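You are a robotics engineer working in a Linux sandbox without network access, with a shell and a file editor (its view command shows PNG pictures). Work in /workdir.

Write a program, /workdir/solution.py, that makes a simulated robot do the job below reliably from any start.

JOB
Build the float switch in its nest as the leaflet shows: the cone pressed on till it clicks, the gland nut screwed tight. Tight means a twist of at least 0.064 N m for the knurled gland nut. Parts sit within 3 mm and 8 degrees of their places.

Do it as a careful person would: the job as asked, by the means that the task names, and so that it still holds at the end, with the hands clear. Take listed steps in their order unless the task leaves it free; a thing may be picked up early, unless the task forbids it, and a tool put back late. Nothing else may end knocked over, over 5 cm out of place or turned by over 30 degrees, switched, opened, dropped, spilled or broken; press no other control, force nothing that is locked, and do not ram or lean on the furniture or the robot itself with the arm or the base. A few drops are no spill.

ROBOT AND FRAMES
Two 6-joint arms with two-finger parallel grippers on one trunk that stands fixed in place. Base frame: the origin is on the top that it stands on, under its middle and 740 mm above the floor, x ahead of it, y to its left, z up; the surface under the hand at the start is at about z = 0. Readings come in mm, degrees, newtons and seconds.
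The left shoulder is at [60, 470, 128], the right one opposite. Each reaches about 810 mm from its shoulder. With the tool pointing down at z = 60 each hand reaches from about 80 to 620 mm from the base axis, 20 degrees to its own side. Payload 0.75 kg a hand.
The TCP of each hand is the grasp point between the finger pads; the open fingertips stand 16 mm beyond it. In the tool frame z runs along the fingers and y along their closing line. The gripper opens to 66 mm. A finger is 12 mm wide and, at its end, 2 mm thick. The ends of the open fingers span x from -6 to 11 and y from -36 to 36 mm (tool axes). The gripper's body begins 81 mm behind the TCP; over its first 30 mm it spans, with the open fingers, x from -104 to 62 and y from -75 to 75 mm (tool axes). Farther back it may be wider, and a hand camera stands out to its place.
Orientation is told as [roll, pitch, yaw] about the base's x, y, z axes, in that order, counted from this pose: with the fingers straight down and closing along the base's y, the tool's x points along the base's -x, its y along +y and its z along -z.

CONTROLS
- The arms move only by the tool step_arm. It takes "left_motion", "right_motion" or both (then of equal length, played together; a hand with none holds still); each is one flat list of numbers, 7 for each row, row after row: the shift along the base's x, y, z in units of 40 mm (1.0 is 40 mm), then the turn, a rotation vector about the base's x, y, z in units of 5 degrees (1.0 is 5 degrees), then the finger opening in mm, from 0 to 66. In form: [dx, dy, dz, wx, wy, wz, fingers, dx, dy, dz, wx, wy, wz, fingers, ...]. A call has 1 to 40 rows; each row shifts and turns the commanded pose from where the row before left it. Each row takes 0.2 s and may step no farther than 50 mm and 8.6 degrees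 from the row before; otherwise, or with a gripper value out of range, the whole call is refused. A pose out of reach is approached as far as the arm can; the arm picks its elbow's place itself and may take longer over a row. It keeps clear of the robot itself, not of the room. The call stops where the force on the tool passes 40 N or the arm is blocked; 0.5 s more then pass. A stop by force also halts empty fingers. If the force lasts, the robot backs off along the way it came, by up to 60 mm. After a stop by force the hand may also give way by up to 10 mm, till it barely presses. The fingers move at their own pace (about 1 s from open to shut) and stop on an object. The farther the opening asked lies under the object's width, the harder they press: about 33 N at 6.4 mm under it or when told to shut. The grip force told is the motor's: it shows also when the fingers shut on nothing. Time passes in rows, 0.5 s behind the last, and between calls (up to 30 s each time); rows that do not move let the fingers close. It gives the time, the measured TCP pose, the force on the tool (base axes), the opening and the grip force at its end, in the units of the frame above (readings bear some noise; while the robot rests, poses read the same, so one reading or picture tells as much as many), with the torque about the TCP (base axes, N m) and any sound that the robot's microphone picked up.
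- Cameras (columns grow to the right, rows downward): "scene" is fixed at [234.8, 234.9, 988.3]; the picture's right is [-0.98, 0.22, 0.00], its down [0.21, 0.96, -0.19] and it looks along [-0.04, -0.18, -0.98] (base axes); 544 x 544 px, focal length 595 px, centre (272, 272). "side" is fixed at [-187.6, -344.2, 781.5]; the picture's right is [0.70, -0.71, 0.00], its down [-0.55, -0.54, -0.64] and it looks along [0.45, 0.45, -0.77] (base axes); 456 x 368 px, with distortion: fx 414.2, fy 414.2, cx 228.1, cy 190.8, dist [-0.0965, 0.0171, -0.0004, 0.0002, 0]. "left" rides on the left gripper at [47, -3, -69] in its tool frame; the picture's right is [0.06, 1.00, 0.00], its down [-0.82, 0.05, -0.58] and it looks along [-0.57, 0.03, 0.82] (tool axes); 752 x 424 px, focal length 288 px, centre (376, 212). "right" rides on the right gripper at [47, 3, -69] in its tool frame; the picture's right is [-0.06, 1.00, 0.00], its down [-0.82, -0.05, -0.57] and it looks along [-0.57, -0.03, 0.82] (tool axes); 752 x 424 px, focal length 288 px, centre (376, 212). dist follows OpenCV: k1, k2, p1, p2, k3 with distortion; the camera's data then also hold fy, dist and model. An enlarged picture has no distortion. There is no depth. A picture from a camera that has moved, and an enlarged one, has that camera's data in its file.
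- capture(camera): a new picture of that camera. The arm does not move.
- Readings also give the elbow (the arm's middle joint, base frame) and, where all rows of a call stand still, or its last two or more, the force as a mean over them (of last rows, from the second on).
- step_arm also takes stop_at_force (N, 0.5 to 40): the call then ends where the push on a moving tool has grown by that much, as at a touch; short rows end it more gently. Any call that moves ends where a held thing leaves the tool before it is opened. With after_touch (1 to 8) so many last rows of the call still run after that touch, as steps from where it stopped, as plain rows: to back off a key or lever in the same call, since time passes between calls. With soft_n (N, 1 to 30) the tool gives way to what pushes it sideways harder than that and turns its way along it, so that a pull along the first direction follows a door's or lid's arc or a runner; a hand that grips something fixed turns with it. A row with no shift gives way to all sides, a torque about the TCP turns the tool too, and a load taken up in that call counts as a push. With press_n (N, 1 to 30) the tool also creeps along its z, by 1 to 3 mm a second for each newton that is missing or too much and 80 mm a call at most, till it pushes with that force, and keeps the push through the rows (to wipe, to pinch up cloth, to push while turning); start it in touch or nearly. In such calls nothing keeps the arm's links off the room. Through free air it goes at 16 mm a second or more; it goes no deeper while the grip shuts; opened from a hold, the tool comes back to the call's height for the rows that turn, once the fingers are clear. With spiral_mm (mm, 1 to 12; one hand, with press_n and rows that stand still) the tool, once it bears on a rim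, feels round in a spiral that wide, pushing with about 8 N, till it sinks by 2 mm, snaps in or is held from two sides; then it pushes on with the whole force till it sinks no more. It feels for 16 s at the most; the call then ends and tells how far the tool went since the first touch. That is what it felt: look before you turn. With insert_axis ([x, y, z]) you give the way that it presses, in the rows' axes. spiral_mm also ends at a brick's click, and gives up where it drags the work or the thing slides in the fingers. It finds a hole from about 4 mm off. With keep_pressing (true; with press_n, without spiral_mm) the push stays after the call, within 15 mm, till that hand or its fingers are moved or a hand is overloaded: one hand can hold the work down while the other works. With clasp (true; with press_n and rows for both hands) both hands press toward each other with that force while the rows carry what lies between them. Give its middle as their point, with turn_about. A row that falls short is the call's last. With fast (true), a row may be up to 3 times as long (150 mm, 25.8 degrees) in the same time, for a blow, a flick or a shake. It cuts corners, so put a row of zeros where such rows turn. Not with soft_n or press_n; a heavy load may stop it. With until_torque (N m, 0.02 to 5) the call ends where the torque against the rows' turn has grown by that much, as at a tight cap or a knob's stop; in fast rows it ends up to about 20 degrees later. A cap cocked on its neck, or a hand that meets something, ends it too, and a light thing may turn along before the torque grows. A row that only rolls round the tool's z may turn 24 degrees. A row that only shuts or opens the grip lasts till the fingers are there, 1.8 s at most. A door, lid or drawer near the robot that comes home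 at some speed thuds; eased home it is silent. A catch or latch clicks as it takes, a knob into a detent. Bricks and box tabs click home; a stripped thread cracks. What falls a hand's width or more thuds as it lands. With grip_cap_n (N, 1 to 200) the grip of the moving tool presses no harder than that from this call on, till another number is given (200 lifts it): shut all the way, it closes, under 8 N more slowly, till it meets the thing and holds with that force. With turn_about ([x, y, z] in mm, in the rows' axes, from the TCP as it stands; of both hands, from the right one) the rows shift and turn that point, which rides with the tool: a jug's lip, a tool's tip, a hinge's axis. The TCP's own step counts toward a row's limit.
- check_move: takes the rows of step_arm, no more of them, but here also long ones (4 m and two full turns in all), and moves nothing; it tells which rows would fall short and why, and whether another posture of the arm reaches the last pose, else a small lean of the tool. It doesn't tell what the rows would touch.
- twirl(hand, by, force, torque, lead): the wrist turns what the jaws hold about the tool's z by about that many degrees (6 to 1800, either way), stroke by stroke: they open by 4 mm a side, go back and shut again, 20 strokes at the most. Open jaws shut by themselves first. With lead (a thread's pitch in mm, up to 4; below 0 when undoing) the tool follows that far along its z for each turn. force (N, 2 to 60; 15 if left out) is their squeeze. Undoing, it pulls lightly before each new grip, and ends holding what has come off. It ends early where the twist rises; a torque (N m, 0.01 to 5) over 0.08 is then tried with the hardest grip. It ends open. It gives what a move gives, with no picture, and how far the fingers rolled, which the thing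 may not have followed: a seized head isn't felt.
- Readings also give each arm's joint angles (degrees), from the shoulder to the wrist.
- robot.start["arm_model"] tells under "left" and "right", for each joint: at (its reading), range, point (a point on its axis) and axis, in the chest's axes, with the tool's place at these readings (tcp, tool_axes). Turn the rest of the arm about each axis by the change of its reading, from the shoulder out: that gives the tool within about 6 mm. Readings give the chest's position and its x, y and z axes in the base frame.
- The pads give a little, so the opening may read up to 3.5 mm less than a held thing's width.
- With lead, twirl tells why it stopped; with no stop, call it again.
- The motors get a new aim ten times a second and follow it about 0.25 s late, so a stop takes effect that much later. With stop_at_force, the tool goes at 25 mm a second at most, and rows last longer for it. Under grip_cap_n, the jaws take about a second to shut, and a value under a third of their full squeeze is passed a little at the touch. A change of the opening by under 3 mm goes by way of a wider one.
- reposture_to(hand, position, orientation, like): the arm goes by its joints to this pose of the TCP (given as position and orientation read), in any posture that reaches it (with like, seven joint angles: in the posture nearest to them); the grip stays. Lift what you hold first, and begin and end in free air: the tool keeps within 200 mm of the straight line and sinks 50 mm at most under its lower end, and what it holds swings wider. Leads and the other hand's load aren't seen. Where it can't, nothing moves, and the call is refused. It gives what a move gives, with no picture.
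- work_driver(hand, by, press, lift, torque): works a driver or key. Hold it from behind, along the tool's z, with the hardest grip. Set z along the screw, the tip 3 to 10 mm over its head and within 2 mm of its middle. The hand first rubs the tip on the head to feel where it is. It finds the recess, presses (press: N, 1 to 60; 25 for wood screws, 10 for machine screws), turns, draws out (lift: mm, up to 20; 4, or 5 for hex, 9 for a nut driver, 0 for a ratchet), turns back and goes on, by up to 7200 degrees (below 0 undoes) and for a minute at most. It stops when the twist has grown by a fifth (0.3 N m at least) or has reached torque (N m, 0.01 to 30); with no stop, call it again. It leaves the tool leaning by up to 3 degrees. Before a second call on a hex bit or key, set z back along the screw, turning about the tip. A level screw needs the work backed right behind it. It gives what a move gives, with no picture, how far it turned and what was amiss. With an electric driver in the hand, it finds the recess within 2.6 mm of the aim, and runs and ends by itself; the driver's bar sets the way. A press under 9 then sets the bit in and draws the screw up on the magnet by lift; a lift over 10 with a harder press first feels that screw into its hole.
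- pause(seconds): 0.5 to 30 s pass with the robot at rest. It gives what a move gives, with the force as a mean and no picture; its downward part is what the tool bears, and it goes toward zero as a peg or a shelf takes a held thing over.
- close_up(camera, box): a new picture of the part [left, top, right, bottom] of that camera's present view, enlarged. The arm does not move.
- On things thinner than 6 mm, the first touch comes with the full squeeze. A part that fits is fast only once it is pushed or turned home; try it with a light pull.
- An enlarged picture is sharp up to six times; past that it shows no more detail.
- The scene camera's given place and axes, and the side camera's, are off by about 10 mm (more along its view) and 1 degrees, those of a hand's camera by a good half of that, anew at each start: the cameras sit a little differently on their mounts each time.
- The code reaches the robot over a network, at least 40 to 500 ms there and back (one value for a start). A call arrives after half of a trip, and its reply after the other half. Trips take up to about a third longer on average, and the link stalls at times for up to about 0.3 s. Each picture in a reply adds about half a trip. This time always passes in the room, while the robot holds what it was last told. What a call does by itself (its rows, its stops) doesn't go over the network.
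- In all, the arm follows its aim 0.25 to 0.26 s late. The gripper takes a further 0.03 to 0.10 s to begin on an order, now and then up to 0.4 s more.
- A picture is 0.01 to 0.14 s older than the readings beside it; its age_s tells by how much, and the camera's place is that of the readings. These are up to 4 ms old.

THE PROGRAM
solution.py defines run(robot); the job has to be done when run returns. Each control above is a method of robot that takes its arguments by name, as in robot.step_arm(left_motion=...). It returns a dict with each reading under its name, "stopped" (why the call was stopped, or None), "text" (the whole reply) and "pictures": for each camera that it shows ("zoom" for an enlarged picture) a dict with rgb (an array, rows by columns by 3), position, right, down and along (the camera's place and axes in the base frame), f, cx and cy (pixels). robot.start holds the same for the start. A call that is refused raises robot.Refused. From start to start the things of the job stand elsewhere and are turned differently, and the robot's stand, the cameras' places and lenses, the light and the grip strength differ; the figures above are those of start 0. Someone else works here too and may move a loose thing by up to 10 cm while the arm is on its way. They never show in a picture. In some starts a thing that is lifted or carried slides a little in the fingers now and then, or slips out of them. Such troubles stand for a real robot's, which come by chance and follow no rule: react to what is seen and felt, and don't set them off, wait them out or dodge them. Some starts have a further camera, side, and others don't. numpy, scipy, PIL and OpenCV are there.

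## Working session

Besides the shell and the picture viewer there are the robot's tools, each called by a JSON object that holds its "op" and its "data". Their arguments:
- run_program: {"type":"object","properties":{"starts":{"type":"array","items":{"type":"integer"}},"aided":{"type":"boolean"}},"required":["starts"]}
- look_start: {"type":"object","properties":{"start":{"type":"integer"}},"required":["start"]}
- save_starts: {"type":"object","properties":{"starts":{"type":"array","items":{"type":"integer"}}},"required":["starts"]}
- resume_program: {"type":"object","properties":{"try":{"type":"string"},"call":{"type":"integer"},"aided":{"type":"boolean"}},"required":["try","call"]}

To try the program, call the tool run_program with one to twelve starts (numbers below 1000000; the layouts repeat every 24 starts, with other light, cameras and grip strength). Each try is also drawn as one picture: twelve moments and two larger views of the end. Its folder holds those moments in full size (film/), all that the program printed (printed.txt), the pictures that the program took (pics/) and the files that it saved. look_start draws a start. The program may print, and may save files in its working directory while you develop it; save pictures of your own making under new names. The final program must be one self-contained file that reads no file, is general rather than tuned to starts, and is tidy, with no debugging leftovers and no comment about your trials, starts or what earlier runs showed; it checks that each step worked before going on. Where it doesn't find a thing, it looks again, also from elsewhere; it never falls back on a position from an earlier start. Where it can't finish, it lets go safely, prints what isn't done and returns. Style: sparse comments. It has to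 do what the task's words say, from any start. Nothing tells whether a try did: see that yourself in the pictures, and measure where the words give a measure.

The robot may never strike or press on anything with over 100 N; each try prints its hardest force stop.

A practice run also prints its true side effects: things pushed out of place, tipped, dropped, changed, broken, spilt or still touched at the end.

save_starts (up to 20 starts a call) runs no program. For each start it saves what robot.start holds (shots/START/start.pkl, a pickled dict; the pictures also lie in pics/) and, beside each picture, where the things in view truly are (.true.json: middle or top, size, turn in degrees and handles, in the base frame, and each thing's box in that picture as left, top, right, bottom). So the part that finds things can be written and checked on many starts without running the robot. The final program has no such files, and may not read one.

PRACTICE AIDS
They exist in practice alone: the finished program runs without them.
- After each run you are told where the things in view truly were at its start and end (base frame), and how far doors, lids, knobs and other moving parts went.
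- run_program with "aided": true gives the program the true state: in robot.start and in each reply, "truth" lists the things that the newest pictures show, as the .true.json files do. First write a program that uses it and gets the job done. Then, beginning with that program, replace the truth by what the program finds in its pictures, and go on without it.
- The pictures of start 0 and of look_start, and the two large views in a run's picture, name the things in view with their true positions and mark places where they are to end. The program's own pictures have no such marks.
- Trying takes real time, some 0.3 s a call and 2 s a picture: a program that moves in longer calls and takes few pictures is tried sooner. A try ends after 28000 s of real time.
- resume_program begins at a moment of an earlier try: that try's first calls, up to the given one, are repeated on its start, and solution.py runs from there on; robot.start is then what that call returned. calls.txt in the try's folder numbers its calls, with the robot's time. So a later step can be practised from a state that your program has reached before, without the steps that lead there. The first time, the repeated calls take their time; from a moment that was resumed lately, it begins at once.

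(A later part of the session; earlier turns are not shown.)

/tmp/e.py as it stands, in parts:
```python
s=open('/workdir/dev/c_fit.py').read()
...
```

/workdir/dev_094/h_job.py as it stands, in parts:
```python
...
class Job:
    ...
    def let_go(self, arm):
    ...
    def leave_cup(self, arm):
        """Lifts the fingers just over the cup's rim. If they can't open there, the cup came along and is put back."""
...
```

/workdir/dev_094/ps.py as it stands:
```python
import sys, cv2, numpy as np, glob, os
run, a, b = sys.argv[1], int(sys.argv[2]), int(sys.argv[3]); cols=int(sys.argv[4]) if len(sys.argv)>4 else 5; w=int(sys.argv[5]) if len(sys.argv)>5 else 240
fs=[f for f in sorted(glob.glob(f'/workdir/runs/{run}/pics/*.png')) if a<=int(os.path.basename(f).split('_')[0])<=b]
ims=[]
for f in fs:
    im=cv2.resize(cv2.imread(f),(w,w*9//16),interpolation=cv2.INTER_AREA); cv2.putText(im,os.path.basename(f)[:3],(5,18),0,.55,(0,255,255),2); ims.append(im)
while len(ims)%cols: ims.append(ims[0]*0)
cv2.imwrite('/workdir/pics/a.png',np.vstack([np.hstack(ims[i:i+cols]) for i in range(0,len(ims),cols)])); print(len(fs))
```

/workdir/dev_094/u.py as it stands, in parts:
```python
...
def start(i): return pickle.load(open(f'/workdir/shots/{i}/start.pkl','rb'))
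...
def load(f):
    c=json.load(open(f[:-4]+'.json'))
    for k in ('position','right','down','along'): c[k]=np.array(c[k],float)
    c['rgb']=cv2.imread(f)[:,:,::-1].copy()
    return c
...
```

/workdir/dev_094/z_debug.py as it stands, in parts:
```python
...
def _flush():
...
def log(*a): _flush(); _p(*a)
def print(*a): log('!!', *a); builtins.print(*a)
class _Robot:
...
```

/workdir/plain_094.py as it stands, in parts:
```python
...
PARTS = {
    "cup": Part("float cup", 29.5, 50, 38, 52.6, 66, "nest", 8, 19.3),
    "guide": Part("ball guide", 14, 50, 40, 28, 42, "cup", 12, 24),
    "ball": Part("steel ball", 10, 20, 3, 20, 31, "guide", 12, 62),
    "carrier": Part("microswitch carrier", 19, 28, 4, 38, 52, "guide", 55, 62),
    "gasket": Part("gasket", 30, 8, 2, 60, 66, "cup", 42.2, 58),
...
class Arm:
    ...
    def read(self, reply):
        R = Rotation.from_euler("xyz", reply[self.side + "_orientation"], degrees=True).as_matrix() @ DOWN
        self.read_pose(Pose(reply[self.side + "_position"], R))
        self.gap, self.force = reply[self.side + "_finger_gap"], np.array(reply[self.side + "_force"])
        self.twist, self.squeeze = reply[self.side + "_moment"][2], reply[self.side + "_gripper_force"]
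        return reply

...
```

View /workdir/pics/a.png

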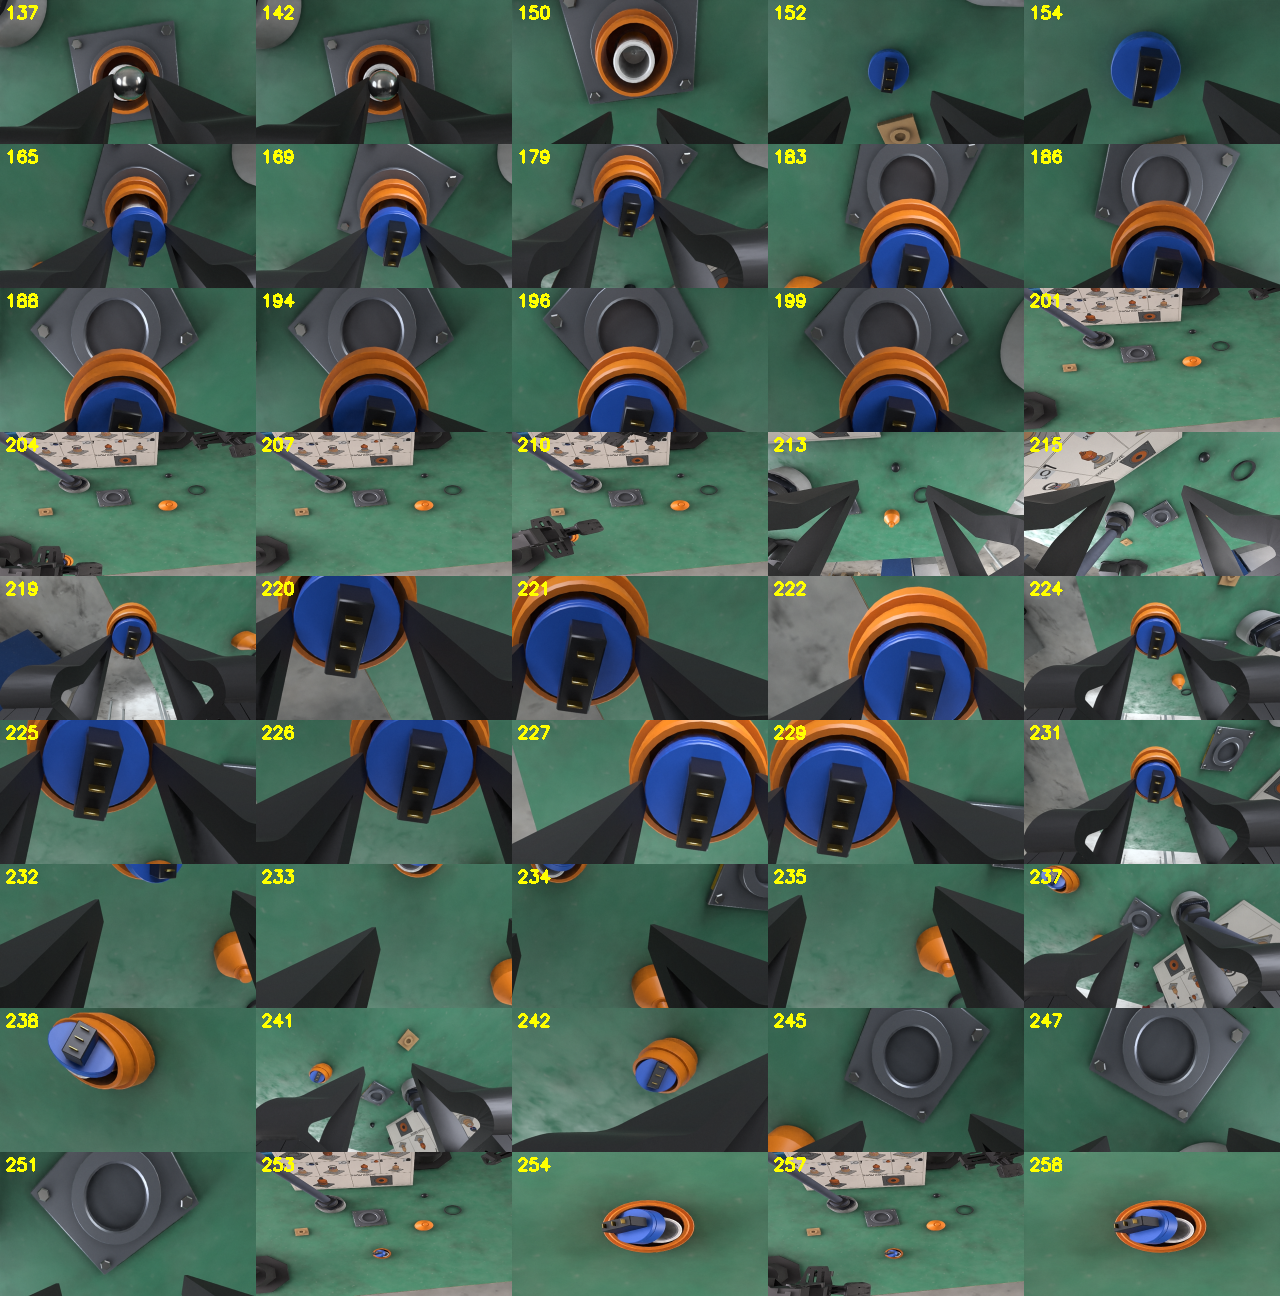

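View /workdir/runs/100_start509/film.png

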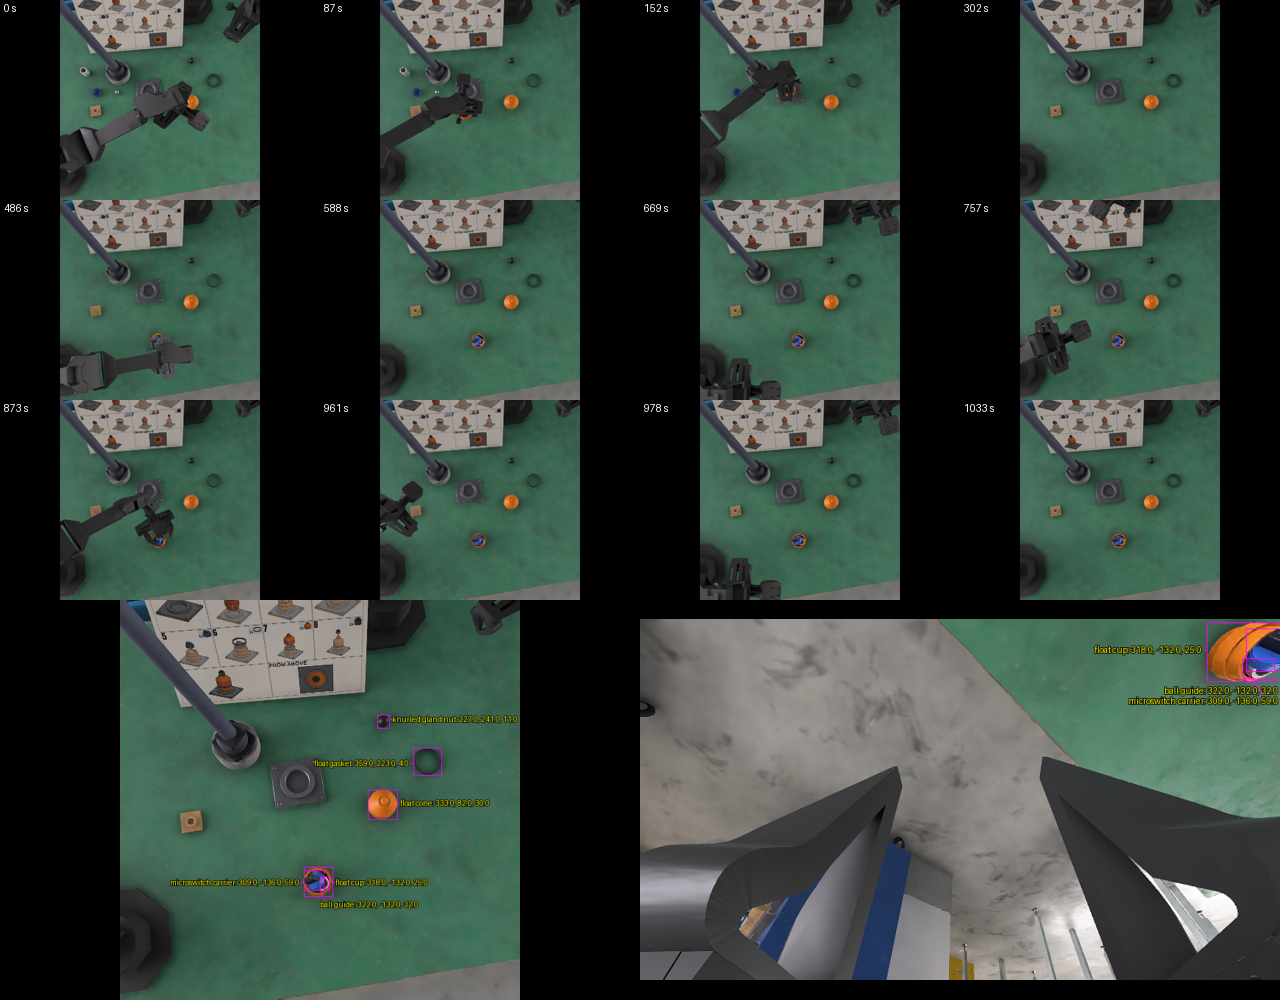

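```bash
cd /workdir; sed -n 1400,1725p plain_094.py
```

```text
        for far in (140, 105, 105, 170, 130, 200):
            poses = [pointing_down(bench.place(name).p + UP * 10, yaw, lean) @ Pose((0.3 * far - 28, 0, -far))
                     for yaw in YAWS for lean in LEANS]
            stances = np.array([arm.linkage.stance(pose) for pose in poses])
            clear = bench.room(arm, alone=True).clearance(stances)
            novelty = np.min([abs(wrap(stances[:, 3] - s[3])) + 2 * abs(stances[:, 4] - s[4]) for s in taken] or [0], 0)
            merit = np.minimum(clear, 35 if seen else 60) + 12 * np.minimum(novelty, 2) - 20 * abs(stances[:, 4])
            merit[clear < (15 if seen else 25)] = -np.inf
            k = np.argmax(merit)
            if np.isinf(merit[k]):
                continue
            self.take(arm)
            bench.travel(arm, poses[k], comfort=50 if seen else 70)
            taken.append(stances[k])
            mounted |= bench.sight_fingers(arm)
            seen += bool(bench.sight(arm.side, name, 3))
            if mounted and seen >= 3:
                self.practised.add(arm.side)
                bench.sight_leaflet()
                return
        if name != "nest":
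            bench.forget(name)
            raise Failed(f"the {arm.side} hand's camera doesn't make out the {name}")

    # -- choosing a grip

    def clearances(self, arm, name, poses, rises, without):
        """The least clearance of each pose on its way straight up."""
        room = self.bench.room(arm, PARTS[name].opening, (None, None), without, alone=True)
        stances = np.array([arm.linkage.stance(pose) for pose in poses])
        return np.min([room.clearance(stances + [0, 0, rise, 0, 0]) for rise in rises], 0)

    def pick_clearances(self, arm, name, place, lean):
        poses = [grip_pose(name, place, yaw, lean) for yaw in YAWS]
        if name not in self.bench.built:
            return self.clearances(arm, name, poses, (0, 12, 25, 50), [name])
        off_centre = place.p - self.bench.place("nest").p
        beside = np.array([36 - 5 * abs(off_centre[:2] @ pose.R[:2, 1]) for pose in poses])
        return np.minimum(self.clearances(arm, name, poses, (0, 12, 25, 50), ["nest", *self.bench.built]), beside)

    def seat(self, name):
        return self.bench.place("nest") @ upright(UP * PARTS[name].seat, CREEP)

    def hover(self, name):
        """How far over its seat a part clears what is built."""
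        return max([20] + [PARTS[n].seat + PARTS[n].height for n in self.done]) + 20 - PARTS[name].seat

    def fit_clearances(self, arm, name, poses):
        rise = self.hover(name)
        return self.clearances(arm, name, poses, (0, rise / 2, rise), ["nest", *self.bench.built])

    def sweep(self, arm):
        """The widest run of rolls, first and last, in which a hand can turn the nut."""
        rolls = np.arange(155, -156, -10) * DEG
        bearing = arm.linkage.stance(self.seat("nut"))[0]
        poses = [grip_pose("nut", self.seat("nut"), bearing + roll, 0) for roll in rolls]
        runs, count = ndimage.label(self.fit_clearances(arm, "nut", poses) > 12)
        rolls = max([rolls[:1]] + [rolls[runs == k + 1] for k in range(count)], key=len)
        return rolls[0], rolls[-1]

    def choose(self, name, place, to_fit=True):
        """The grip (arm, yaw, lean) that leaves most room at the part and at the nest, and that room."""
        options = []
        for arm in self.bench.arms.values():
            stretch = max(arm.linkage.stance(self.seat(name))[1] - 460, 0) / 15 * to_fit
            for lean in LEANS[:1 if to_fit and name in ("cone", "nut") else None]:
                room = pick = self.pick_clearances(arm, name, place, lean)
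                if to_fit and pick.max() > -50:
                    there = self.fit_clearances(arm, name, [grip_pose(name, self.seat(name), y, lean) for y in YAWS])
                    steps = round((self.seat(name).yaw - place.yaw) / (10 * DEG))
                    turned = np.maximum(np.roll(there, -steps), np.roll(there, 18 - steps))
                    room = np.minimum(pick, turned if name == "carrier" else there.max())
                merit = np.minimum(room, 30) + 0.05 * pick - 30 * abs(lean) + 2 * (arm is self.arm) - stretch
                merit = merit - 60 * abs(np.cos(YAWS) * place.R[1, 2] - np.sin(YAWS) * place.R[0, 2])
                for tried in self.tried:
                    if tried[0] is arm:
                        merit = merit - 12 * np.exp(-(wrap(YAWS - tried[1]) / 0.6) ** 2)
                k = np.argmax(merit)
                options.append((merit[k], room[k], (arm, YAWS[k], lean)))
        _, room, grip = max(options, key=lambda option: option[0])
        return grip, room

    def choose_slanted(self, name, place):
        """The grip (arm, pose on the part) for a fallen part, and its merit, which is over 30 if it's a slanted one."""
        part, fall, options = PARTS[name], FALLS[name], []
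        slants = SLANTS if fall.release < fall.tilt else SLANTS[2:]
        for arm in self.bench.arms.values():
            room = self.bench.room(arm, part.opening, (None, None), [name], alone=True)
            for (yaw, lean), k in product(slants, range(fall.ways)):
                slanted = abs(lean) > 30
                grip = pointing_down(UP * part.tips, (yaw + 360 * k / fall.ways) * DEG, lean * DEG)
                grip = grip @ Pose((-2.5, 0, -10 if slanted else -13))
                stance = arm.linkage.stance(place @ grip)
                clear = room.clearance(stance + np.outer((0, 20, 50), (0, 0, 1, 0, 0))).min()
                merit = min(clear, 30) + 6 - 2 * abs(stance[3]) + (35 * (clear > 4) if slanted else -abs(lean) / 8)
                options.append(((arm, grip), merit if clear > -4 else -np.inf))
        return max(options, key=lambda option: option[1])

    # -- picking up and setting down

    def pick(self, name, to_fit=True):
        """Picks a part up. Tells whether the grip will also do at the nest."""
        bench, part = self.bench, PARTS[name]
        while True:
            if bench.missing(name):
                bench.survey([name])
            if bench.missing(name):
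                self.suspect = self.carried
                raise Failed(f"the {part.title} isn't to be seen")
            for fall in FALLS:
                if fall in bench.loose and kind(fall) == name:
                    self.stand_up(fall)
                    raise Failed(f"the {part.title} had fallen over")
            planned = bench.place(name)
            (arm, yaw, lean), room = self.choose(name, planned, to_fit)
            if to_fit and room < 6:
                return self.pick(name, False)
            if room < 0:
                bench.forget(name)
                raise Failed(f"no hand gets at the {part.title}")
            if arm.side in self.practised:
                break
            self.practise(arm, name)
        self.take(arm)
        self.tried.append((arm, yaw))
        arm.opening = part.opening
        over = part.height - part.tips
        bench.travel(arm, grip_pose(name, planned, yaw, lean).shifted(UP * max(over + 28, 62 - part.tips)))
        place = self.look_at(arm, name, 20)
        if norm((place.p - planned.p)[:2]) > 20:
            raise Failed(f"the {part.title} has been moved")
        arm.settle(grip_pose(name, place, yaw, lean).shifted(UP * (over + 7)), 2.0, slop=3)
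        place = self.look_at(arm, name, 4)
        if name not in bench.built:
            place = upright(place.p, place.yaw)
        goal, axis = grip_pose(name, place, yaw, lean), UP
        if name not in bench.built and len(self.tried) > 1 and part.height > 40:
            flat, place = place, self.sight_lean(arm, name, place)
            goal, axis = place @ flat.inv() @ goal, place.R[:, 2]
        arm.settle(goal.shifted(axis * (over + 4)), 1.2, slop=6)
        arm.straight(goal.shifted(axis), 6)
        arm.settle(goal, 0.9)
        self.grasp(arm, name, place, 25)
        return to_fit

    def sight_lean(self, arm, name, flat):
        """Gives the pose of a tall part that has come to lean on something, or else the flat one."""
        part = PARTS[name]
        view = self.bench.view(arm.side, cube(flat.p + UP * part.height / 2, part.radius + 15))
        found = refit(view, SHAPES[name], flat, [2, 2, 1, 0.01, 0.01, 0.01], [5, 5, 4, 0.1, 0.1, 0.01],
                      self.bench.hiders(arm.side, name, flat.p), 0.6)
        return found.pose if found.support > 0.48 and 6 * DEG < tilt_of(found.pose.R) < 36 * DEG else flat

    def grasp(self, arm, name, place, rise):
        part = PARTS[name]
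        arm.set_fingers(0)
        if not part.width - 5 < arm.gap < part.width + 2:
            if arm.gap < 7:
                self.bench.built.pop(name, None)
            raise Failed(f"the fingers don't close on the {part.title}")
        hold = arm.pose.inv() @ place
        arm.held, arm.hold = name, hold.shifted([0, -hold(UP * part.tips)[1], 0])
        for known in (self.bench.loose, self.bench.built):
            known.pop(name, None)
        arm.straight(arm.pose.shifted(UP * rise), 8)
        self.check_hold(arm)

    def look_at(self, arm, name, margin):
        place = self.bench.sight(arm.side, name, margin)
        if not place:
            self.bench.forget(name)
            raise Failed(f"the {name} isn't where it was")
        return place

    def stand_up(self, name):
        """Grips a fallen part at a slant, so that a turn of the hand rights it, or moves it to where that works."""
        bench, part, place = self.bench, PARTS[name], self.bench.place(name)
        (arm, grip), merit = self.choose_slanted(name, place)
        if np.isinf(merit):
            bench.forget(name)
            raise Failed(f"no hand gets at the {name}")
        if arm.side not in self.practised:
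            self.practise(arm, name)
        self.take(arm)
        arm.opening, over = part.opening, part.height - part.tips
        bench.travel(arm, (place @ grip).shifted(UP * (over + 30)))
        for margin, rises in ((15, [over + 12]), (4, [over + 6, 0])):
            seen = self.look_at(arm, name, margin)
            if norm((seen.p - place.p)[:2]) > 20 or abs(wrap(seen.yaw - place.yaw)) > 0.5:
                raise Failed(f"the {name} lies otherwise than it seemed")
            place = upright(seen.p, seen.yaw)
            for rise in rises:
                arm.settle((place @ grip).shifted(UP * rise), 1.2, slop=3 if rise else 2)
        self.grasp(arm, name, place, 45)
        self.set_down(arm)

    def check_hold(self, arm):
        if arm.gap < 7:
            name, arm.held = arm.held, None
            raise Failed(f"the {PARTS[name].title} has slipped out of the fingers")

    def feel_hold(self, arm, view=None):
        """Measures how the part lies in the fingers."""
        name, part = arm.held, PARTS[arm.held]
        self.check_hold(arm)
        if name in ("ball", FALLEN_NUT, "upturned nut"):
            return
        view = view or self.bench.view(arm.side, (arm.pose @ arm.hold)(cube(UP * part.height / 2, part.radius + 15)))
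        tool, seen = arm.pose, view.camera
        hiders = [(solids, tool.inv() @ pose) for solids, pose in self.bench.hiders(arm.side, name, tool.p)]
        view.camera = tool.inv() @ seen
        wide = [5, 1, 5, 0.015, 0.04 if name == "nut" else 0.12, 0.06 if arm.gap > part.width - 5 else 0.3]
        found = refit(view, SHAPES[name], arm.hold, [1.5, 0.7, 1.5, 0.008, 0.012, 0.02], wide, hiders,
                      0 if name == "nut" else clearly(name) - 0.08)
        view.camera = seen
        if found.support > 0.3:
            arm.hold = found.pose

    def let_go(self, arm):
        name, part = arm.held, PARTS[arm.held]
        arm.set_fingers(part.width + 4.5)
        if arm.gap < arm.opening - 1:  # they press on something from inside, and would take it along
            arm.set_fingers(min(arm.gap - 0.8, arm.opening - 3.1))
        arm.held, clear = None, arm.pose.shifted(UP * (part.height - part.tips + 20))
        if name == "guide":
            self.leave_cup(arm)
        arm.straight(clear, 6)

    def leave_cup(self, arm):
        """Lifts the fingers just over the cup's rim. If they can't open there, the cup came along and is put back."""
        start, width = arm.pose, PARTS["guide"].width
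        arm.straight(start.shifted(UP * 11), 4)
        arm.set_fingers(width + 11)
        caught = arm.gap < width + 8
        if caught:
            arm.straight(start, 3)
        arm.set_fingers(width + (1.4 if caught else 4.5))

    def righting(self, arm):
        """How the held part is turned as it is set down, so that it ends upright. Nothing, if this grip won't do."""
        (x, y, z), fall = arm.hold.inv().R[:, 2], FALLS.get(arm.held)
        if not fall or fall.release == fall.tilt:
            return Pose()
        if z > -math.cos(31 * DEG):
            heading = math.atan2(y, x)
            alike = upright((0, 0, 0), wrap(heading, 2 * math.pi / fall.ways) - heading)
            return tilted(arm.held, fall.release) @ tilted(arm.held, fall.tilt).inv() @ alike

    def set_down(self, arm):
        """Puts the held part on the mat, where it can be picked up for the nest or be stood up."""
        bench, name, options = self.bench, arm.held, []
        self.feel_hold(arm)
        righting = self.righting(arm)
        right = righting or Pose()
        lying = name if not righting else FALLEN_NUT if name == "upturned nut" else None
        for spot in bench.free_spots(PARTS[name].radius + 15):
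            poses = [upright(spot, yaw) @ right @ arm.hold.inv() for yaw in YAWS]
            clear = np.minimum(self.clearances(arm, name, poses, (0, 25, 50), []), 40)
            if lying:
                for k in np.flatnonzero(clear > 5):
                    clear[k] = min(clear[k], self.choose_slanted(lying, upright(spot, YAWS[k]))[1] - 35)
            if clear.max() > 5:
                rolls = np.array([arm.linkage.stance(pose)[3] for pose in poses])
                place = upright(spot, YAWS[np.argmax(clear - abs(rolls - arm.stance[3]))])
                room = clear.max() if lying else min(clear.max(), self.choose(kind(name), place)[1])
                options.append((room, place))
                if room > 25 - len(options) / 3:
                    break
        if not options:
            raise Failed(f"there is no room to set the {PARTS[name].title} down")
        place = max(options, key=lambda option: option[0])[1]
        bench.travel(arm, place.shifted(UP * 25) @ right @ arm.hold.inv())
        self.feel_hold(arm)
        arm.settle(place.shifted(UP * 5) @ right @ arm.hold.inv(), 3.0, slop=4)
        arm.straight(place.shifted(-UP * 1.5) @ right @ arm.hold.inv(), 2)
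        self.check_hold(arm)
        felt = roughly(upright((arm.pose @ arm.hold @ right.inv()).p, place.yaw))
        name = lying or name
        if name not in FALLS or lying == FALLEN_NUT:
            bench.enter(arm.side, name, bench.calibration.camera(arm.side), felt, True)
        self.let_go(arm)
        if name in bench.loose:
            self.look_at(arm, name, 12)

    # -- fitting

    def landmark(self, arm, view, name, target):
        """Gives a part's seat as this arm sees it, going by the nearest thing under it that shows well."""
        bench = self.bench
        shift = target.p - self.seat(name).p
        for mark in (n for n in dict.fromkeys([PARTS[name].onto, "cup", "nest"]) if n == "nest" or n in self.done):
            place = bench.place(mark)
            found = fit(view, SHAPES[mark], place.shifted(shift), [2.5, 2.5, 0.9, 0.005, 0.005, 0.01],
                        bench.hiders(arm.side, mark, place.p), 80)
            if found.support > 0.35 and found.count > 60:
                level = min(PARTS[name].mouth - place.p[2], 20 if mark == "nest" else PARTS[mark].height)
                x, y, _ = found.pose(UP * level)
                return Pose((x, y, PARTS[name].seat + 0.85 * (found.pose.p - place.p)[2]), target.R)

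    def take_aim(self, arm, target):
        """Looks at the held part and at what it goes into."""
        name, part = arm.held, PARTS[arm.held]
        foot = (arm.pose @ arm.hold).p
        around = np.vstack([cube(foot + UP * part.height / 2, np.array([part.radius + 6] * 2 + [part.height / 2])),
                            cube(target.p * [1, 1, 0] + UP * 15, np.array([50, 50, 8]))])
        view = self.bench.view(arm.side, around)
        self.feel_hold(arm, view)
        target = self.landmark(arm, view, name, target)
        if not target:
            raise Failed(f"the seat of the {part.title} doesn't show")
        return target

    def bring(self, arm):
        """Carries the held part over its seat. Gives the seat's pose."""
        name, seat = arm.held, self.seat(arm.held)
        yaws = seat.yaw + np.array([0, math.pi]) if name == "carrier" else YAWS
        poses = [upright(seat.p, yaw) @ arm.hold.inv() for yaw in yaws]
        rolls = np.array([arm.linkage.stance(pose)[3] for pose in poses])
        clear = self.fit_clearances(arm, name, poses)
        if clear.max() < 2:
            raise Failed(f"this grip on the {PARTS[name].title} won't do at the nest")
        merit = np.minimum(clear, 45) - 2 * abs(rolls - arm.stance[3]) - 100 * (clear < 2)
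        target = upright(seat.p, yaws[np.argmax(merit)])
        self.bench.travel(arm, target.shifted(UP * self.hover(name)) @ arm.hold.inv())
        return self.take_aim(arm, target)
```

```bash
cd /workdir; grep -n "close_up\|capture" runs/100_start509/calls.txt | sed -n 45,62p; sed -n 125,160p runs/100_start509/calls.txt | tr '\n' ';'; echo; grep -n "^SHAPES" -A32 plain_094.py; grep -n "^PARTS" -B16 -A22 plain_094.py; grep -n "^def fingers" -A22 plain_094.py; grep -n "^RIM" plain_094.py; cat dev/n20.py dev/n19.py dev/build.py; diff -r dev dev_094 && echo same; python3 dev/ps.py 100_start509 165 183 2 640
```

```text
128:128 216.5 s close_up
130:130 218.4 s close_up
139:139 234.4 s close_up
143:143 238.0 s close_up
152:152 248.3 s close_up
156:156 253.8 s close_up
158:158 259.8 s close_up
160:160 269.7 s close_up
165:165 281.5 s close_up
167:167 287.5 s close_up
169:169 293.6 s close_up
171:171 301.8 s capture
174:174 309.4 s capture
177:177 318.1 s capture
180:180 329.3 s capture
183:183 337.6 s capture
185:185 342.2 s capture
188:188 349.5 s capture
125 211.7 s step_arm;126 211.8 s close_up;127 216.4 s step_arm;128 216.5 s close_up;129 218.3 s step_arm;130 218.4 s close_up;131 219.7 s step_arm;132 220.7 s step_arm;133 222.5 s step_arm;134 223.5 s step_arm;135 224.5 s step_arm;136 225.9 s step_arm;137 227.5 s step_arm;138 234.3 s step_arm;139 234.4 s close_up;140 235.7 s step_arm;141 236.7 s step_arm;142 237.9 s step_arm;143 238.0 s close_up;144 239.3 s step_arm;145 240.4 s step_arm;146 241.4 s step_arm;147 243.0 s step_arm;148 244.2 s step_arm;149 245.7 s step_arm;150 246.6 s step_arm;151 248.3 s step_arm;152 248.3 s close_up;153 249.7 s step_arm;154 252.1 s step_arm;155 253.7 s step_arm;156 253.8 s close_up;157 259.7 s step_arm;158 259.8 s close_up;159 269.6 s step_arm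;160 269.7 s close_up;
229:SHAPES = {
230-    "nest": [box("grey", 55, 50, 0, 8), Lathe("grey", [(37, 8), (37, 19.3), (27.1, 19.3), (25.6, 17.8), (25.6, 8)])],
231-    "cup": [Lathe("orange", [(0, 0), (23.5, 0), (25, 1.5), (25, 14.5), (28, 14.5), (29.5, 16), (29.5, 34.2),
232-                             (26.3, 34.2), (26.3, 49), (25.3, 50), (23, 50), (23, 16), (14.3, 16), (14.3, 4), (0, 4)])],
233-    "guide": [Lathe("white", [(10.5, 0), (13, 0), (14, 0.8), (14, 49.2), (13, 50), (10.5, 50)])],
234-    "ball": [Sphere("steel", 7.4, 13.5)],  # the part of it that doesn't mirror the mat
235-    "carrier": [Lathe("blue", [(14.3, 0), (19, 0), (19, 10.2), (0, 10.2), (0, 7), (14.3, 7)]),
236-                box("black", 13.8, 5.45, 10.2, 24.1)],
237-    "gasket": [Lathe("black", [(27.2, 0), (30, 0), (30, 8), (27.2, 8)])],
238-    "cone": [Lathe("orange", [(27, 0), (30, 0), (30, 26), (12.5, 49.4), (7.7, 49.4), (7.7, 59.3), (0, 59.3), (0, 45),
239-                              (27, 25)])],
240-    "nut": [Lathe("black", [(8, 0), (12.4, 0), (12.4, 13.5), (10.5, 17.1), (7.5, 19.4), (3.8, 20.6), (0, 21), (0, 12),
241-                            (8, 12)], smooth=(3, 4, 5))],
242-    "rest": [box("tan", 22, 22, 0, 12)],
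243-    "mast": [Lathe("grey", [(0, 0), (49.5, 0), (49.5, 40), (44, 46), (0, 46)], smooth=(2, 3))],
244-}
245-
246-# tips: the fingertips' height when they grip it; seat, mouth: its foot's height when home, and where it begins to enter
247-Part = namedtuple("Part", "title radius height tips width opening onto seat mouth")
248-PARTS = {
249-    "cup": Part("float cup", 29.5, 50, 38, 52.6, 66, "nest", 8, 19.3),
250-    "guide": Part("ball guide", 14, 50, 40, 28, 42, "cup", 12, 24),
251-    "ball": Part("steel ball", 10, 20, 3, 20, 31, "guide", 12, 62),
252-    "carrier": Part("microswitch carrier", 19, 28, 4, 38, 52, "guide", 55, 62),
253-    "gasket": Part("gasket", 30, 8, 2, 60, 66, "cup", 42.2, 58),
254-    "cone": Part("cone", 30, 60, 51, 15.4, 30, "cup", 50, 58),
255-    "nut": Part("gland nut", 12.5, 22, 7, 24.4, 40, "cone", 100, 109.3),
256-}
257-ORDER = tuple(PARTS)
258-
259-# How things look from afar, in the order of the search: colour, level, inner and outer radius
260-BLOBS = {"nest": ("grey", 8, 0, 52), "cup": ("orange", 28, 0, 29), "cone": ("orange", 25, 0, 29),
261-         "carrier": ("blue", 8, 0, 19), "guide": ("white", 35, 0, 13), "rest": ("tan", 10, 0, 20),
232-                             (26.3, 34.2), (26.3, 49), (25.3, 50), (23, 50), (23, 16), (14.3, 16), (14.3, 4), (0, 4)])],
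233-    "guide": [Lathe("white", [(10.5, 0), (13, 0), (14, 0.8), (14, 49.2), (13, 50), (10.5, 50)])],
234-    "ball": [Sphere("steel", 7.4, 13.5)],  # the part of it that doesn't mirror the mat
235-    "carrier": [Lathe("blue", [(14.3, 0), (19, 0), (19, 10.2), (0, 10.2), (0, 7), (14.3, 7)]),
236-                box("black", 13.8, 5.45, 10.2, 24.1)],
237-    "gasket": [Lathe("black", [(27.2, 0), (30, 0), (30, 8), (27.2, 8)])],
238-    "cone": [Lathe("orange", [(27, 0), (30, 0), (30, 26), (12.5, 49.4), (7.7, 49.4), (7.7, 59.3), (0, 59.3), (0, 45),
239-                              (27, 25)])],
240-    "nut": [Lathe("black", [(8, 0), (12.4, 0), (12.4, 13.5), (10.5, 17.1), (7.5, 19.4), (3.8, 20.6), (0, 21), (0, 12),
241-                            (8, 12)], smooth=(3, 4, 5))],
242-    "rest": [box("tan", 22, 22, 0, 12)],
243-    "mast": [Lathe("grey", [(0, 0), (49.5, 0), (49.5, 40), (44, 46), (0, 46)], smooth=(2, 3))],
244-}
245-
246-# tips: the fingertips' height when they grip it; seat, mouth: its foot's height when home, and where it begins to enter
247-Part = namedtuple("Part", "title radius height tips width opening onto seat mouth")
248:PARTS = {
249-    "cup": Part("float cup", 29.5, 50, 38, 52.6, 66, "nest", 8, 19.3),
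250-    "guide": Part("ball guide", 14, 50, 40, 28, 42, "cup", 12, 24),
251-    "ball": Part("steel ball", 10, 20, 3, 20, 31, "guide", 12, 62),
252-    "carrier": Part("microswitch carrier", 19, 28, 4, 38, 52, "guide", 55, 62),
253-    "gasket": Part("gasket", 30, 8, 2, 60, 66, "cup", 42.2, 58),
254-    "cone": Part("cone", 30, 60, 51, 15.4, 30, "cup", 50, 58),
255-    "nut": Part("gland nut", 12.5, 22, 7, 24.4, 40, "cone", 100, 109.3),
256-}
257-ORDER = tuple(PARTS)
258-
259-# How things look from afar, in the order of the search: colour, level, inner and outer radius
260-BLOBS = {"nest": ("grey", 8, 0, 52), "cup": ("orange", 28, 0, 29), "cone": ("orange", 25, 0, 29),
261-         "carrier": ("blue", 8, 0, 19), "guide": ("white", 35, 0, 13), "rest": ("tan", 10, 0, 20),
262-         "nut": ("dark", 10, 0, 11), "gasket": ("dark", 4, 26.5, 30.5), "ball": ("steel", 12, 0, 7)}
263-LOOKALIKES = {"cup": ["cone"], "cone": ["cup"]}
264-
265-# How a part may lie: its tilt, the tilt to let it go at, the level on its axis to grip, in how many headings it's alike
266-Fall = namedtuple("Fall", "tilt release level ways")
267-PROPPED = "propped gasket"  # it leans on something, at any tilt near this one
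268-FALLEN_NUT = "fallen nut"  # too glossy to be searched for: it is known only where the hand has laid it
269-FALLS = {"fallen guide": Fall(90, 0, 25, 2), "fallen cup": Fall(90, 0, 25, 1), "toppled cone": Fall(124, 34, 14, 1),
270-         "fallen carrier": Fall(90, 20, 5, 1), "toppled carrier": Fall(133, 43, 5, 1),
300:def fingers(gap):
301-    """The two fingers in the tool frame, and the blocks that carry them."""
302-    solids = []
303-    for side in (-1, 1):
304-        corners = [(7.65, 0, 16), (-2.45, 0, 16), (7.65, 1.3, 16), (-2.45, 1.3, 16),
305-                   (16.4, 4.4, -29), (-18.4, 4.4, -29), (16.4, 21.95, -29), (-18.4, 21.95, -29)]
306-        root = [(x, y, z) for x, z in ((12, -26), (19, -40), (19, -60), (-20, -29), (-32, -66)) for y in (6, 50)]
307-        for points, lines in ((corners, ((0, 1), (1, 5), (2, 6))), (root, ())):
308-            solids.append(Block("black", (np.array(points) + [0, gap / 2, 0]) * [1, side, 1], lines))
309-    return solids
310-
311-
312-# ---------------------------------------------------------------- pictures
313-
314-def ramp(x, low, high):
315-    return np.clip((x - low) / (high - low), 0, 1)
316-
317-
318-class View:
319-    """A picture with its camera. Colours are scaled so that the bench mat looks the same in any light."""
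320-    MAT = np.array([62.0, 118.0, 86.0])
321-
322-    def __init__(self, picture, camera=None, gain=None):
1351:RIM = 58  # the height of the cup's rim, inside which the fingers can't open
# practice only: drops the cup askew into the nest, then lets the job go on
def run(robot):
    try:
        r = _Robot(robot); r.start = pickle.load(open('/workdir/shots/470/start.pkl', 'rb'))
        job = Job(r); job.attempt(job.begin); job.attempt(partial(job.pick, 'cup'))
        arm = job.arm; job.carried = job.suspect = 'cup'
        target = job.bring(arm)
        arm.settle(target.shifted(np.array([-10.5, 10.5, 18.])) @ arm.hold.inv(), 1.0, arm.hold.p, 3)
        job.let_go(arm); job.steps = job.steps[2:3]
        job.run()
    except Exception: log(traceback.format_exc()); builtins.print(traceback.format_exc()[-600:])
    finally: _flush()
# practice only: a fresh job from a saved start, up to the guide
def run(robot):
    try:
        r = _Robot(robot); r.start = pickle.load(open('/workdir/shots/482/start.pkl', 'rb'))
        job = Job(r); job.steps = job.steps[:4]; job.run()
    except Exception: log(traceback.format_exc()); builtins.print(traceback.format_exc()[-600:])
    finally: _flush()
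import glob,sys
extra=[a for a in sys.argv[1:] if a.endswith('.py')]
parts=sorted(glob.glob('/workdir/dev/[a-h]_*.py'))+['/workdir/dev/'+a for a in extra]
text='\n\n\n'.join(open(p).read().strip('\n') for p in parts)+'\n'
rest=[a for a in sys.argv[1:] if not a.endswith('.py')]
if rest: text=text.replace('RESUME = None', f"RESUME = '/workdir/runs/{rest[0]}/state_{rest[1]}.pkl'")
open('/workdir/solution.py','w').write(text)
same
4
```

View /workdir/pics/a.png

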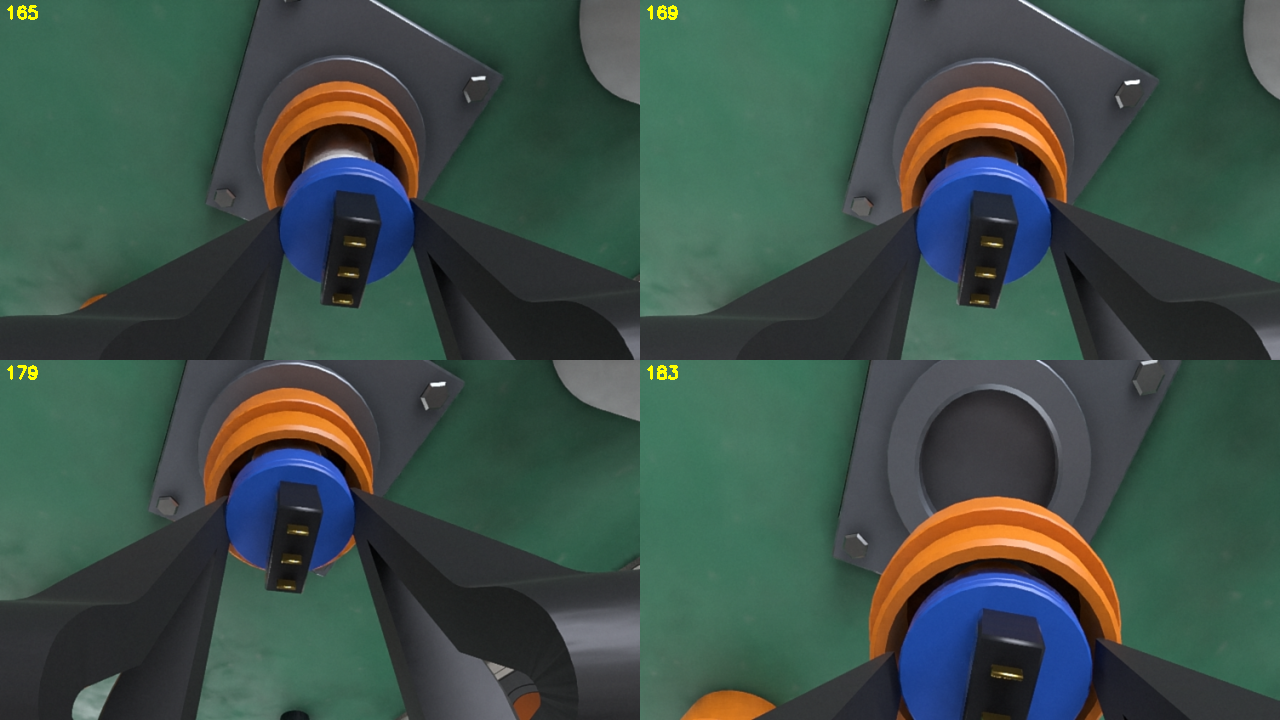

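```bash
cd /workdir; python3 - <<'E'
p='dev/h_job.py'; s=open(p).read()
a='''        if name == "guide":
            self.leave_cup(arm)
'''
b='''        if name in ("guide", "carrier"):
            self.leave_cup(arm, part.width)
'''
assert s.count(a)==1; s=s.replace(a,b)
a='''    def leave_cup(self, arm):'''; assert s.count(a)==1; s=s.replace(a,'''    def leave_cup(self, arm, width):''')
a='''        start, width = arm.pose, PARTS["guide"].width
'''; assert s.count(a)==1; s=s.replace(a,'''        start = arm.pose
''')
open(p,'w').write(s)
E
cat > dev/n21.py <<'E'
# practice only: lets go of the carrier that the right hand holds
def run(robot):
    try:
        r = _Robot(robot); r.start = pickle.load(open('/workdir/shots/470/start.pkl', 'rb'))
        job = Job(r); arm = job.bench.arms['right']; arm.opening = 0
        arm.read(r.step_arm(right_motion=[0] * 7)); arm.command = arm.told; arm.held = 'carrier'
        job.let_go(arm)
        r.capture(camera='right'); r.step_arm(right_motion=[0, 0, 0, 0, 0, 0, arm.opening])
    except Exception: log(traceback.format_exc()); builtins.print(traceback.format_exc()[-600:])
    finally: _flush()
E
python3 dev/build.py z_debug.py n21.py; sed -n 1352,1398p plain_094.py; sed -n 1900,2020p plain_094.py
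```

```text
PITCH = 1.5
FREE_TURN, FULL_TURN = 2135 * DEG, 2165 * DEG  # the fingers' turn till the nut bears, and till it is hard down
CREEP = 17 * DEG  # the float may turn along in its nest by this much meanwhile
SNUG, TIGHT = 0.075, 0.11  # N m


def clearly(name):
    """The share of a part's edges that a picture bears out when the fit is right."""
    return 0.63 if name in ("carrier", "cone") else 0.48


def grip_pose(name, place, yaw, lean):
    tips = max(PARTS[name].tips, RIM + 2.5 - place.p[2] if name == "carrier" and place.p[2] > 50 else 0)
    tips += 4 * abs(math.sin(lean))
    return pointing_down(place(UP * tips), yaw, lean) @ Pose((0 if name == "nut" else -1.5, 0, -16))


class Job:
    def __init__(self, robot):
        self.bench = Bench(robot)
        self.practised, self.tried, self.done = set(), [], []
        self.arm = self.bench.arms["left"]
        self.carried = self.suspect = None  # the part last taken to its seat, and the one to look for there first
        self.clicked, self.turned = False, 0.0
        self.steps = [("finding the parts", self.begin), ("clearing the nest", self.clear_nest),
                      *((f"fitting the {PARTS[name].title}", partial(self.add, name)) for name in ORDER),
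                      ("tightening the gland nut", self.tighten)]

    # -- getting to know the bench

    def begin(self):
        bench = self.bench
        bench.sight_mast()
        bench.sight_leaflet()
        bench.survey(["nest", *ORDER])
        if bench.missing("nest"):
            raise Failed("the nest isn't to be seen")
        for arm in sorted(bench.arms.values(), key=lambda a: norm(a.linkage.shoulder - bench.place("nest").p)):
            self.practise(arm, "nest")

    def take(self, arm):
        """Gives the bench to one arm."""
        self.bench.park(self.bench.other(arm))
        self.arm = arm

    def practise(self, arm, name):
        """Looks at a thing from three sides, which shows the errors of this arm's joints and camera."""
        self.turned += before - arm.stance[3]
        arm.set_fingers(PARTS["nut"].opening)

    def wind(self, arm, seat, goal, margin, torque, push=0.28):
        stalls = 0
        while self.turned < goal - margin and stalls < 2:
            self.grip_nut(arm, seat)
            stalls = stalls + 1 if self.turn_nut(arm, goal - self.turned, 21 * DEG, torque, push) else 0
            self.free_nut(arm)

    def pull_tight(self, arm, seat):
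        """Turns in small steps till the twist has shown twice. Gripped off centre, the float leans and holds best."""
        stalls = signs = 0
        for _ in range(8):
            self.grip_nut(arm, seat, 5.5)
            lowest = arm.pose.p[2] - 3.5
            for _ in range(8):
                stalled = self.turn_nut(arm, 6.5 * DEG, 3.3 * DEG, TIGHT)
                stalls, signs = stalls + stalled, signs + (stalled or arm.twist > TIGHT + 0.025)
                tight = stalls > 1 or signs > 1 and self.turned > FULL_TURN + 8 * DEG
                if tight or arm.pose.p[2] < lowest:
                    break
            self.free_nut(arm)
            if tight:
                return
        raise Failed("the gland nut doesn't get tight")

    def tighten(self):
        bench = self.bench
        arm = max(bench.arms.values(), key=lambda a: np.subtract(*self.sweep(a)) * (1.6 if a is self.arm else 1))
        self.take(arm)
        arm.opening = PARTS["nut"].opening
        yaw = arm.linkage.stance(self.seat("nut"))[0] + self.sweep(arm)[0]
        above = grip_pose("nut", self.seat("nut").shifted(UP * (self.nut_rise() + 30)), yaw, 0)
        bench.travel(arm, above)
        seat = self.landmark(arm, bench.view(arm.side, cube(above.p * [1, 1, 0.4], 55)), "nut", self.seat("nut"))
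        if not seat:
            raise Failed("the cone doesn't show")
        arm.settle(grip_pose("nut", seat.shifted(UP * (self.nut_rise() + 18)), yaw, 0), 1.2, slop=4)
        self.wind(arm, seat, FREE_TURN, 8 * DEG, SNUG)
        self.pull_tight(arm, seat)
        # The whole float is turned on in its nest till the carrier in it lies square.
        square = FULL_TURN + bench.built["carrier"].yaw
        square += math.pi * math.ceil((self.turned - square - 7 * DEG) / math.pi)
        self.wind(arm, seat, square, 4 * DEG, 2 * TIGHT, 0)
        arm.straight(arm.pose.shifted(UP * 35), 6)
        if self.nut_rise() > 0.7 or not self.inspect(arm, "nut"):
            raise Failed("the gland nut binds before it is down on the cone")

    # -- the steps

    def back_off(self):
        """After a mishap: lifts the hand clear, and sets down what it holds."""
        arm = self.arm
        if arm.held and arm.gap < 7:
            print(f"The {PARTS[arm.held].title} has slipped out of the fingers.")
            arm.held = None
        if not arm.held:
            arm.set_fingers(max(arm.opening, min(arm.gap + 8, 66)))
        if arm.pose.p[2] < 150:
            arm.straight(arm.pose.shifted(UP * min(160 - arm.pose.p[2], 50)), 6)
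        if arm.held:
            self.set_down(arm)

    def attempt(self, step):
        """Does a step, and after a mishap does it again."""
        self.tried = []
        for again in range(7):
            try:
                if again:
                    self.back_off()
                return step()
            except Failed as mishap:
                print(f"Mishap: {mishap}. Trying again.")
        self.back_off()
        step()

    def clear_nest(self):
        if "ball" in self.bench.built:
            self.pick("ball", False)
            self.set_down(self.arm)

    def add(self, name):
        if self.hangs(name):
            self.press_gasket(self.arm, self.bench.place(name))
        if not (self.suspect == name and self.bench.missing(name) and self.inspect(self.arm, name)):
            if self.hangs(name):
                raise Failed("the gasket hangs askew on the neck")
            if name == "cone" and self.clicked:
                raise Failed("the cone has clicked, but doesn't show in its place")
            self.suspect = None
            if not self.pick(name):
                self.set_down(self.arm)
                self.pick(name)
            self.fit_in(self.arm)
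        self.done.append(name)

    def put_away(self):
        """Lowers what the hand still holds till something bears it, and lets go."""
        arm = self.arm
        if arm.held:
            arm.straight(arm.pose.shifted(-UP * (arm.pose @ arm.hold).p[2]), 4, stop_at_force=12)
            self.let_go(arm)

    def run(self):
        while self.steps:
            try:
                self.attempt(self.steps[0][1])
            except (Failed, self.bench.robot.Refused) as mishap:
                print(f"Giving up: {mishap}. Not done: {', '.join(title for title, _ in self.steps)}.")
                break
            self.steps.pop(0)
        for withdraw in [self.back_off, self.put_away] * bool(self.steps) + [partial(self.bench.park, self.arm)]:
            try:
                withdraw()
            except (Failed, self.bench.robot.Refused) as mishap:
                print(f"While withdrawing: {mishap}.")


def run(robot):
    Job(robot).run()
```

{"op": "resume_program", "data": {"try": "100_start509", "call": 151, "aided": true}}

```text
start 509: the program ran to its end; ended at 262 s after 11 calls; force stops 0; side effects: none; picture: runs/101_start509/film.png
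truly, at the start (base frame, mm): float cup middle [201.0, -73.0, 25.0], turned -37.0 degrees; ball guide middle [-119.0, -83.0, 25.0], turned 15.0 degrees; steel ball middle [47.0, -72.0, 10.0], turned 108.0 degrees; microswitch carrier middle [-28.0, -125.0, 13.0], turned -73.0 degrees; float gasket middle [359.0, 223.0, 4.0], turned 76.0 degrees; float cone middle [333.0, 82.0, 30.0], turned 162.0 degrees; knurled gland nut middle [227.0, 241.0, 11.0], turned 103.0 degrees; ball rest middle [21.0, -191.0, 6.0], turned 45.0 degrees; leaflet middle [-68.0, 210.0, 133.0], turned 41.0 degrees
truly, at the end (base frame, mm): float cup middle [156.0, 13.0, 33.0], turned -33.0 degrees; ball guide middle [155.0, 13.0, 36.0], turned -6.0 degrees; steel ball middle [155.0, 13.0, 21.0], turned 98.0 degrees; microswitch carrier middle [155.0, 12.0, 66.0], turned 63.0 degrees; float gasket middle [359.0, 223.0, 4.0], turned 76.0 degrees; float cone middle [333.0, 82.0, 30.0], turned 162.0 degrees; knurled gland nut middle [227.0, 241.0, 11.0], turned 103.0 degrees; ball rest middle [21.0, -191.0, 6.0], turned 45.0 degrees; leaflet middle [-68.0, 210.0, 133.0], turned 41.0 degrees
```

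```bash
cd /workdir; cat runs/101_start509/log.txt; cat runs/101_start509/calls.txt | tail -15
```

```text
       T cup z33.0 y-26.0 t0.0 carrier z68.0 y62.0 t1.0 cone z30.0 y162.0 t0.0 nut z11.0 y103.0 t0.0
       T cup z33.0 y-31.0 t1.0 carrier z66.0 y59.0 t1.0 cone z30.0 y162.0 t0.0 nut z11.0 y103.0 t0.0
       T cup z33.0 y-31.0 t1.0 carrier z66.0 y59.0 t1.0 cone z30.0 y162.0 t0.0 nut z11.0 y103.0 t0.0
set_fingers(42.50) -> None gap 41.3 sq 0.1 F [1.1 6.5 4.8] z 74.9 #3(+2) t251
       T cup z33.0 y-32.0 t0.0 carrier z66.0 y58.0 t0.0 cone z30.0 y162.0 t0.0 nut z11.0 y103.0 t0.0
       T cup z33.0 y-32.0 t0.0 carrier z65.0 y64.0 t0.0 cone z30.0 y162.0 t0.0 nut z11.0 y103.0 t0.0
set_fingers(39.40) -> None gap 37.4 sq 0.0 F [ 0.6 -5.   1.9] z 74.2 #5(+2) t255
       T cup z33.0 y-33.0 t0.0 carrier z66.0 y63.0 t0.0 cone z30.0 y162.0 t0.0 nut z11.0 y103.0 t0.0
       T cup z33.0 y-33.0 t0.0 carrier z66.0 y63.0 t0.0 cone z30.0 y162.0 t0.0 nut z11.0 y103.0 t0.0
set_fingers(49) -> None gap 49.3 sq 0.0 F [-1.5 -2.7 -5.7] z 78.8 #7(+1) t258
       T cup z33.0 y-33.0 t0.0 carrier z66.0 y63.0 t0.0 cone z30.0 y162.0 t0.0 nut z11.0 y103.0 t0.0
set_fingers(42.50) -> None gap 42.3 sq 0.1 F [ 1.5  6.2 -1.9] z 79.3 #8(+1) t259
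       T cup z33.0 y-33.0 t0.0 carrier z66.0 y63.0 t0.0 cone z30.0 y162.0 t0.0 nut z11.0 y103.0 t0.0
       T cup z33.0 y-33.0 t0.0 carrier z66.0 y63.0 t0.0 cone z30.0 y162.0 t0.0 nut z11.0 y103.0 t0.0
148 244.2 s step_arm
149 245.7 s step_arm
150 246.6 s step_arm
151 248.3 s step_arm
152 249.1 s step_arm
153 250.3 s step_arm
154 251.3 s step_arm
155 253.1 s step_arm
156 254.6 s step_arm
157 256.5 s step_arm
158 257.7 s step_arm
159 258.9 s step_arm
160 261.1 s step_arm
161 261.2 s capture
162 262.0 s step_arm
```

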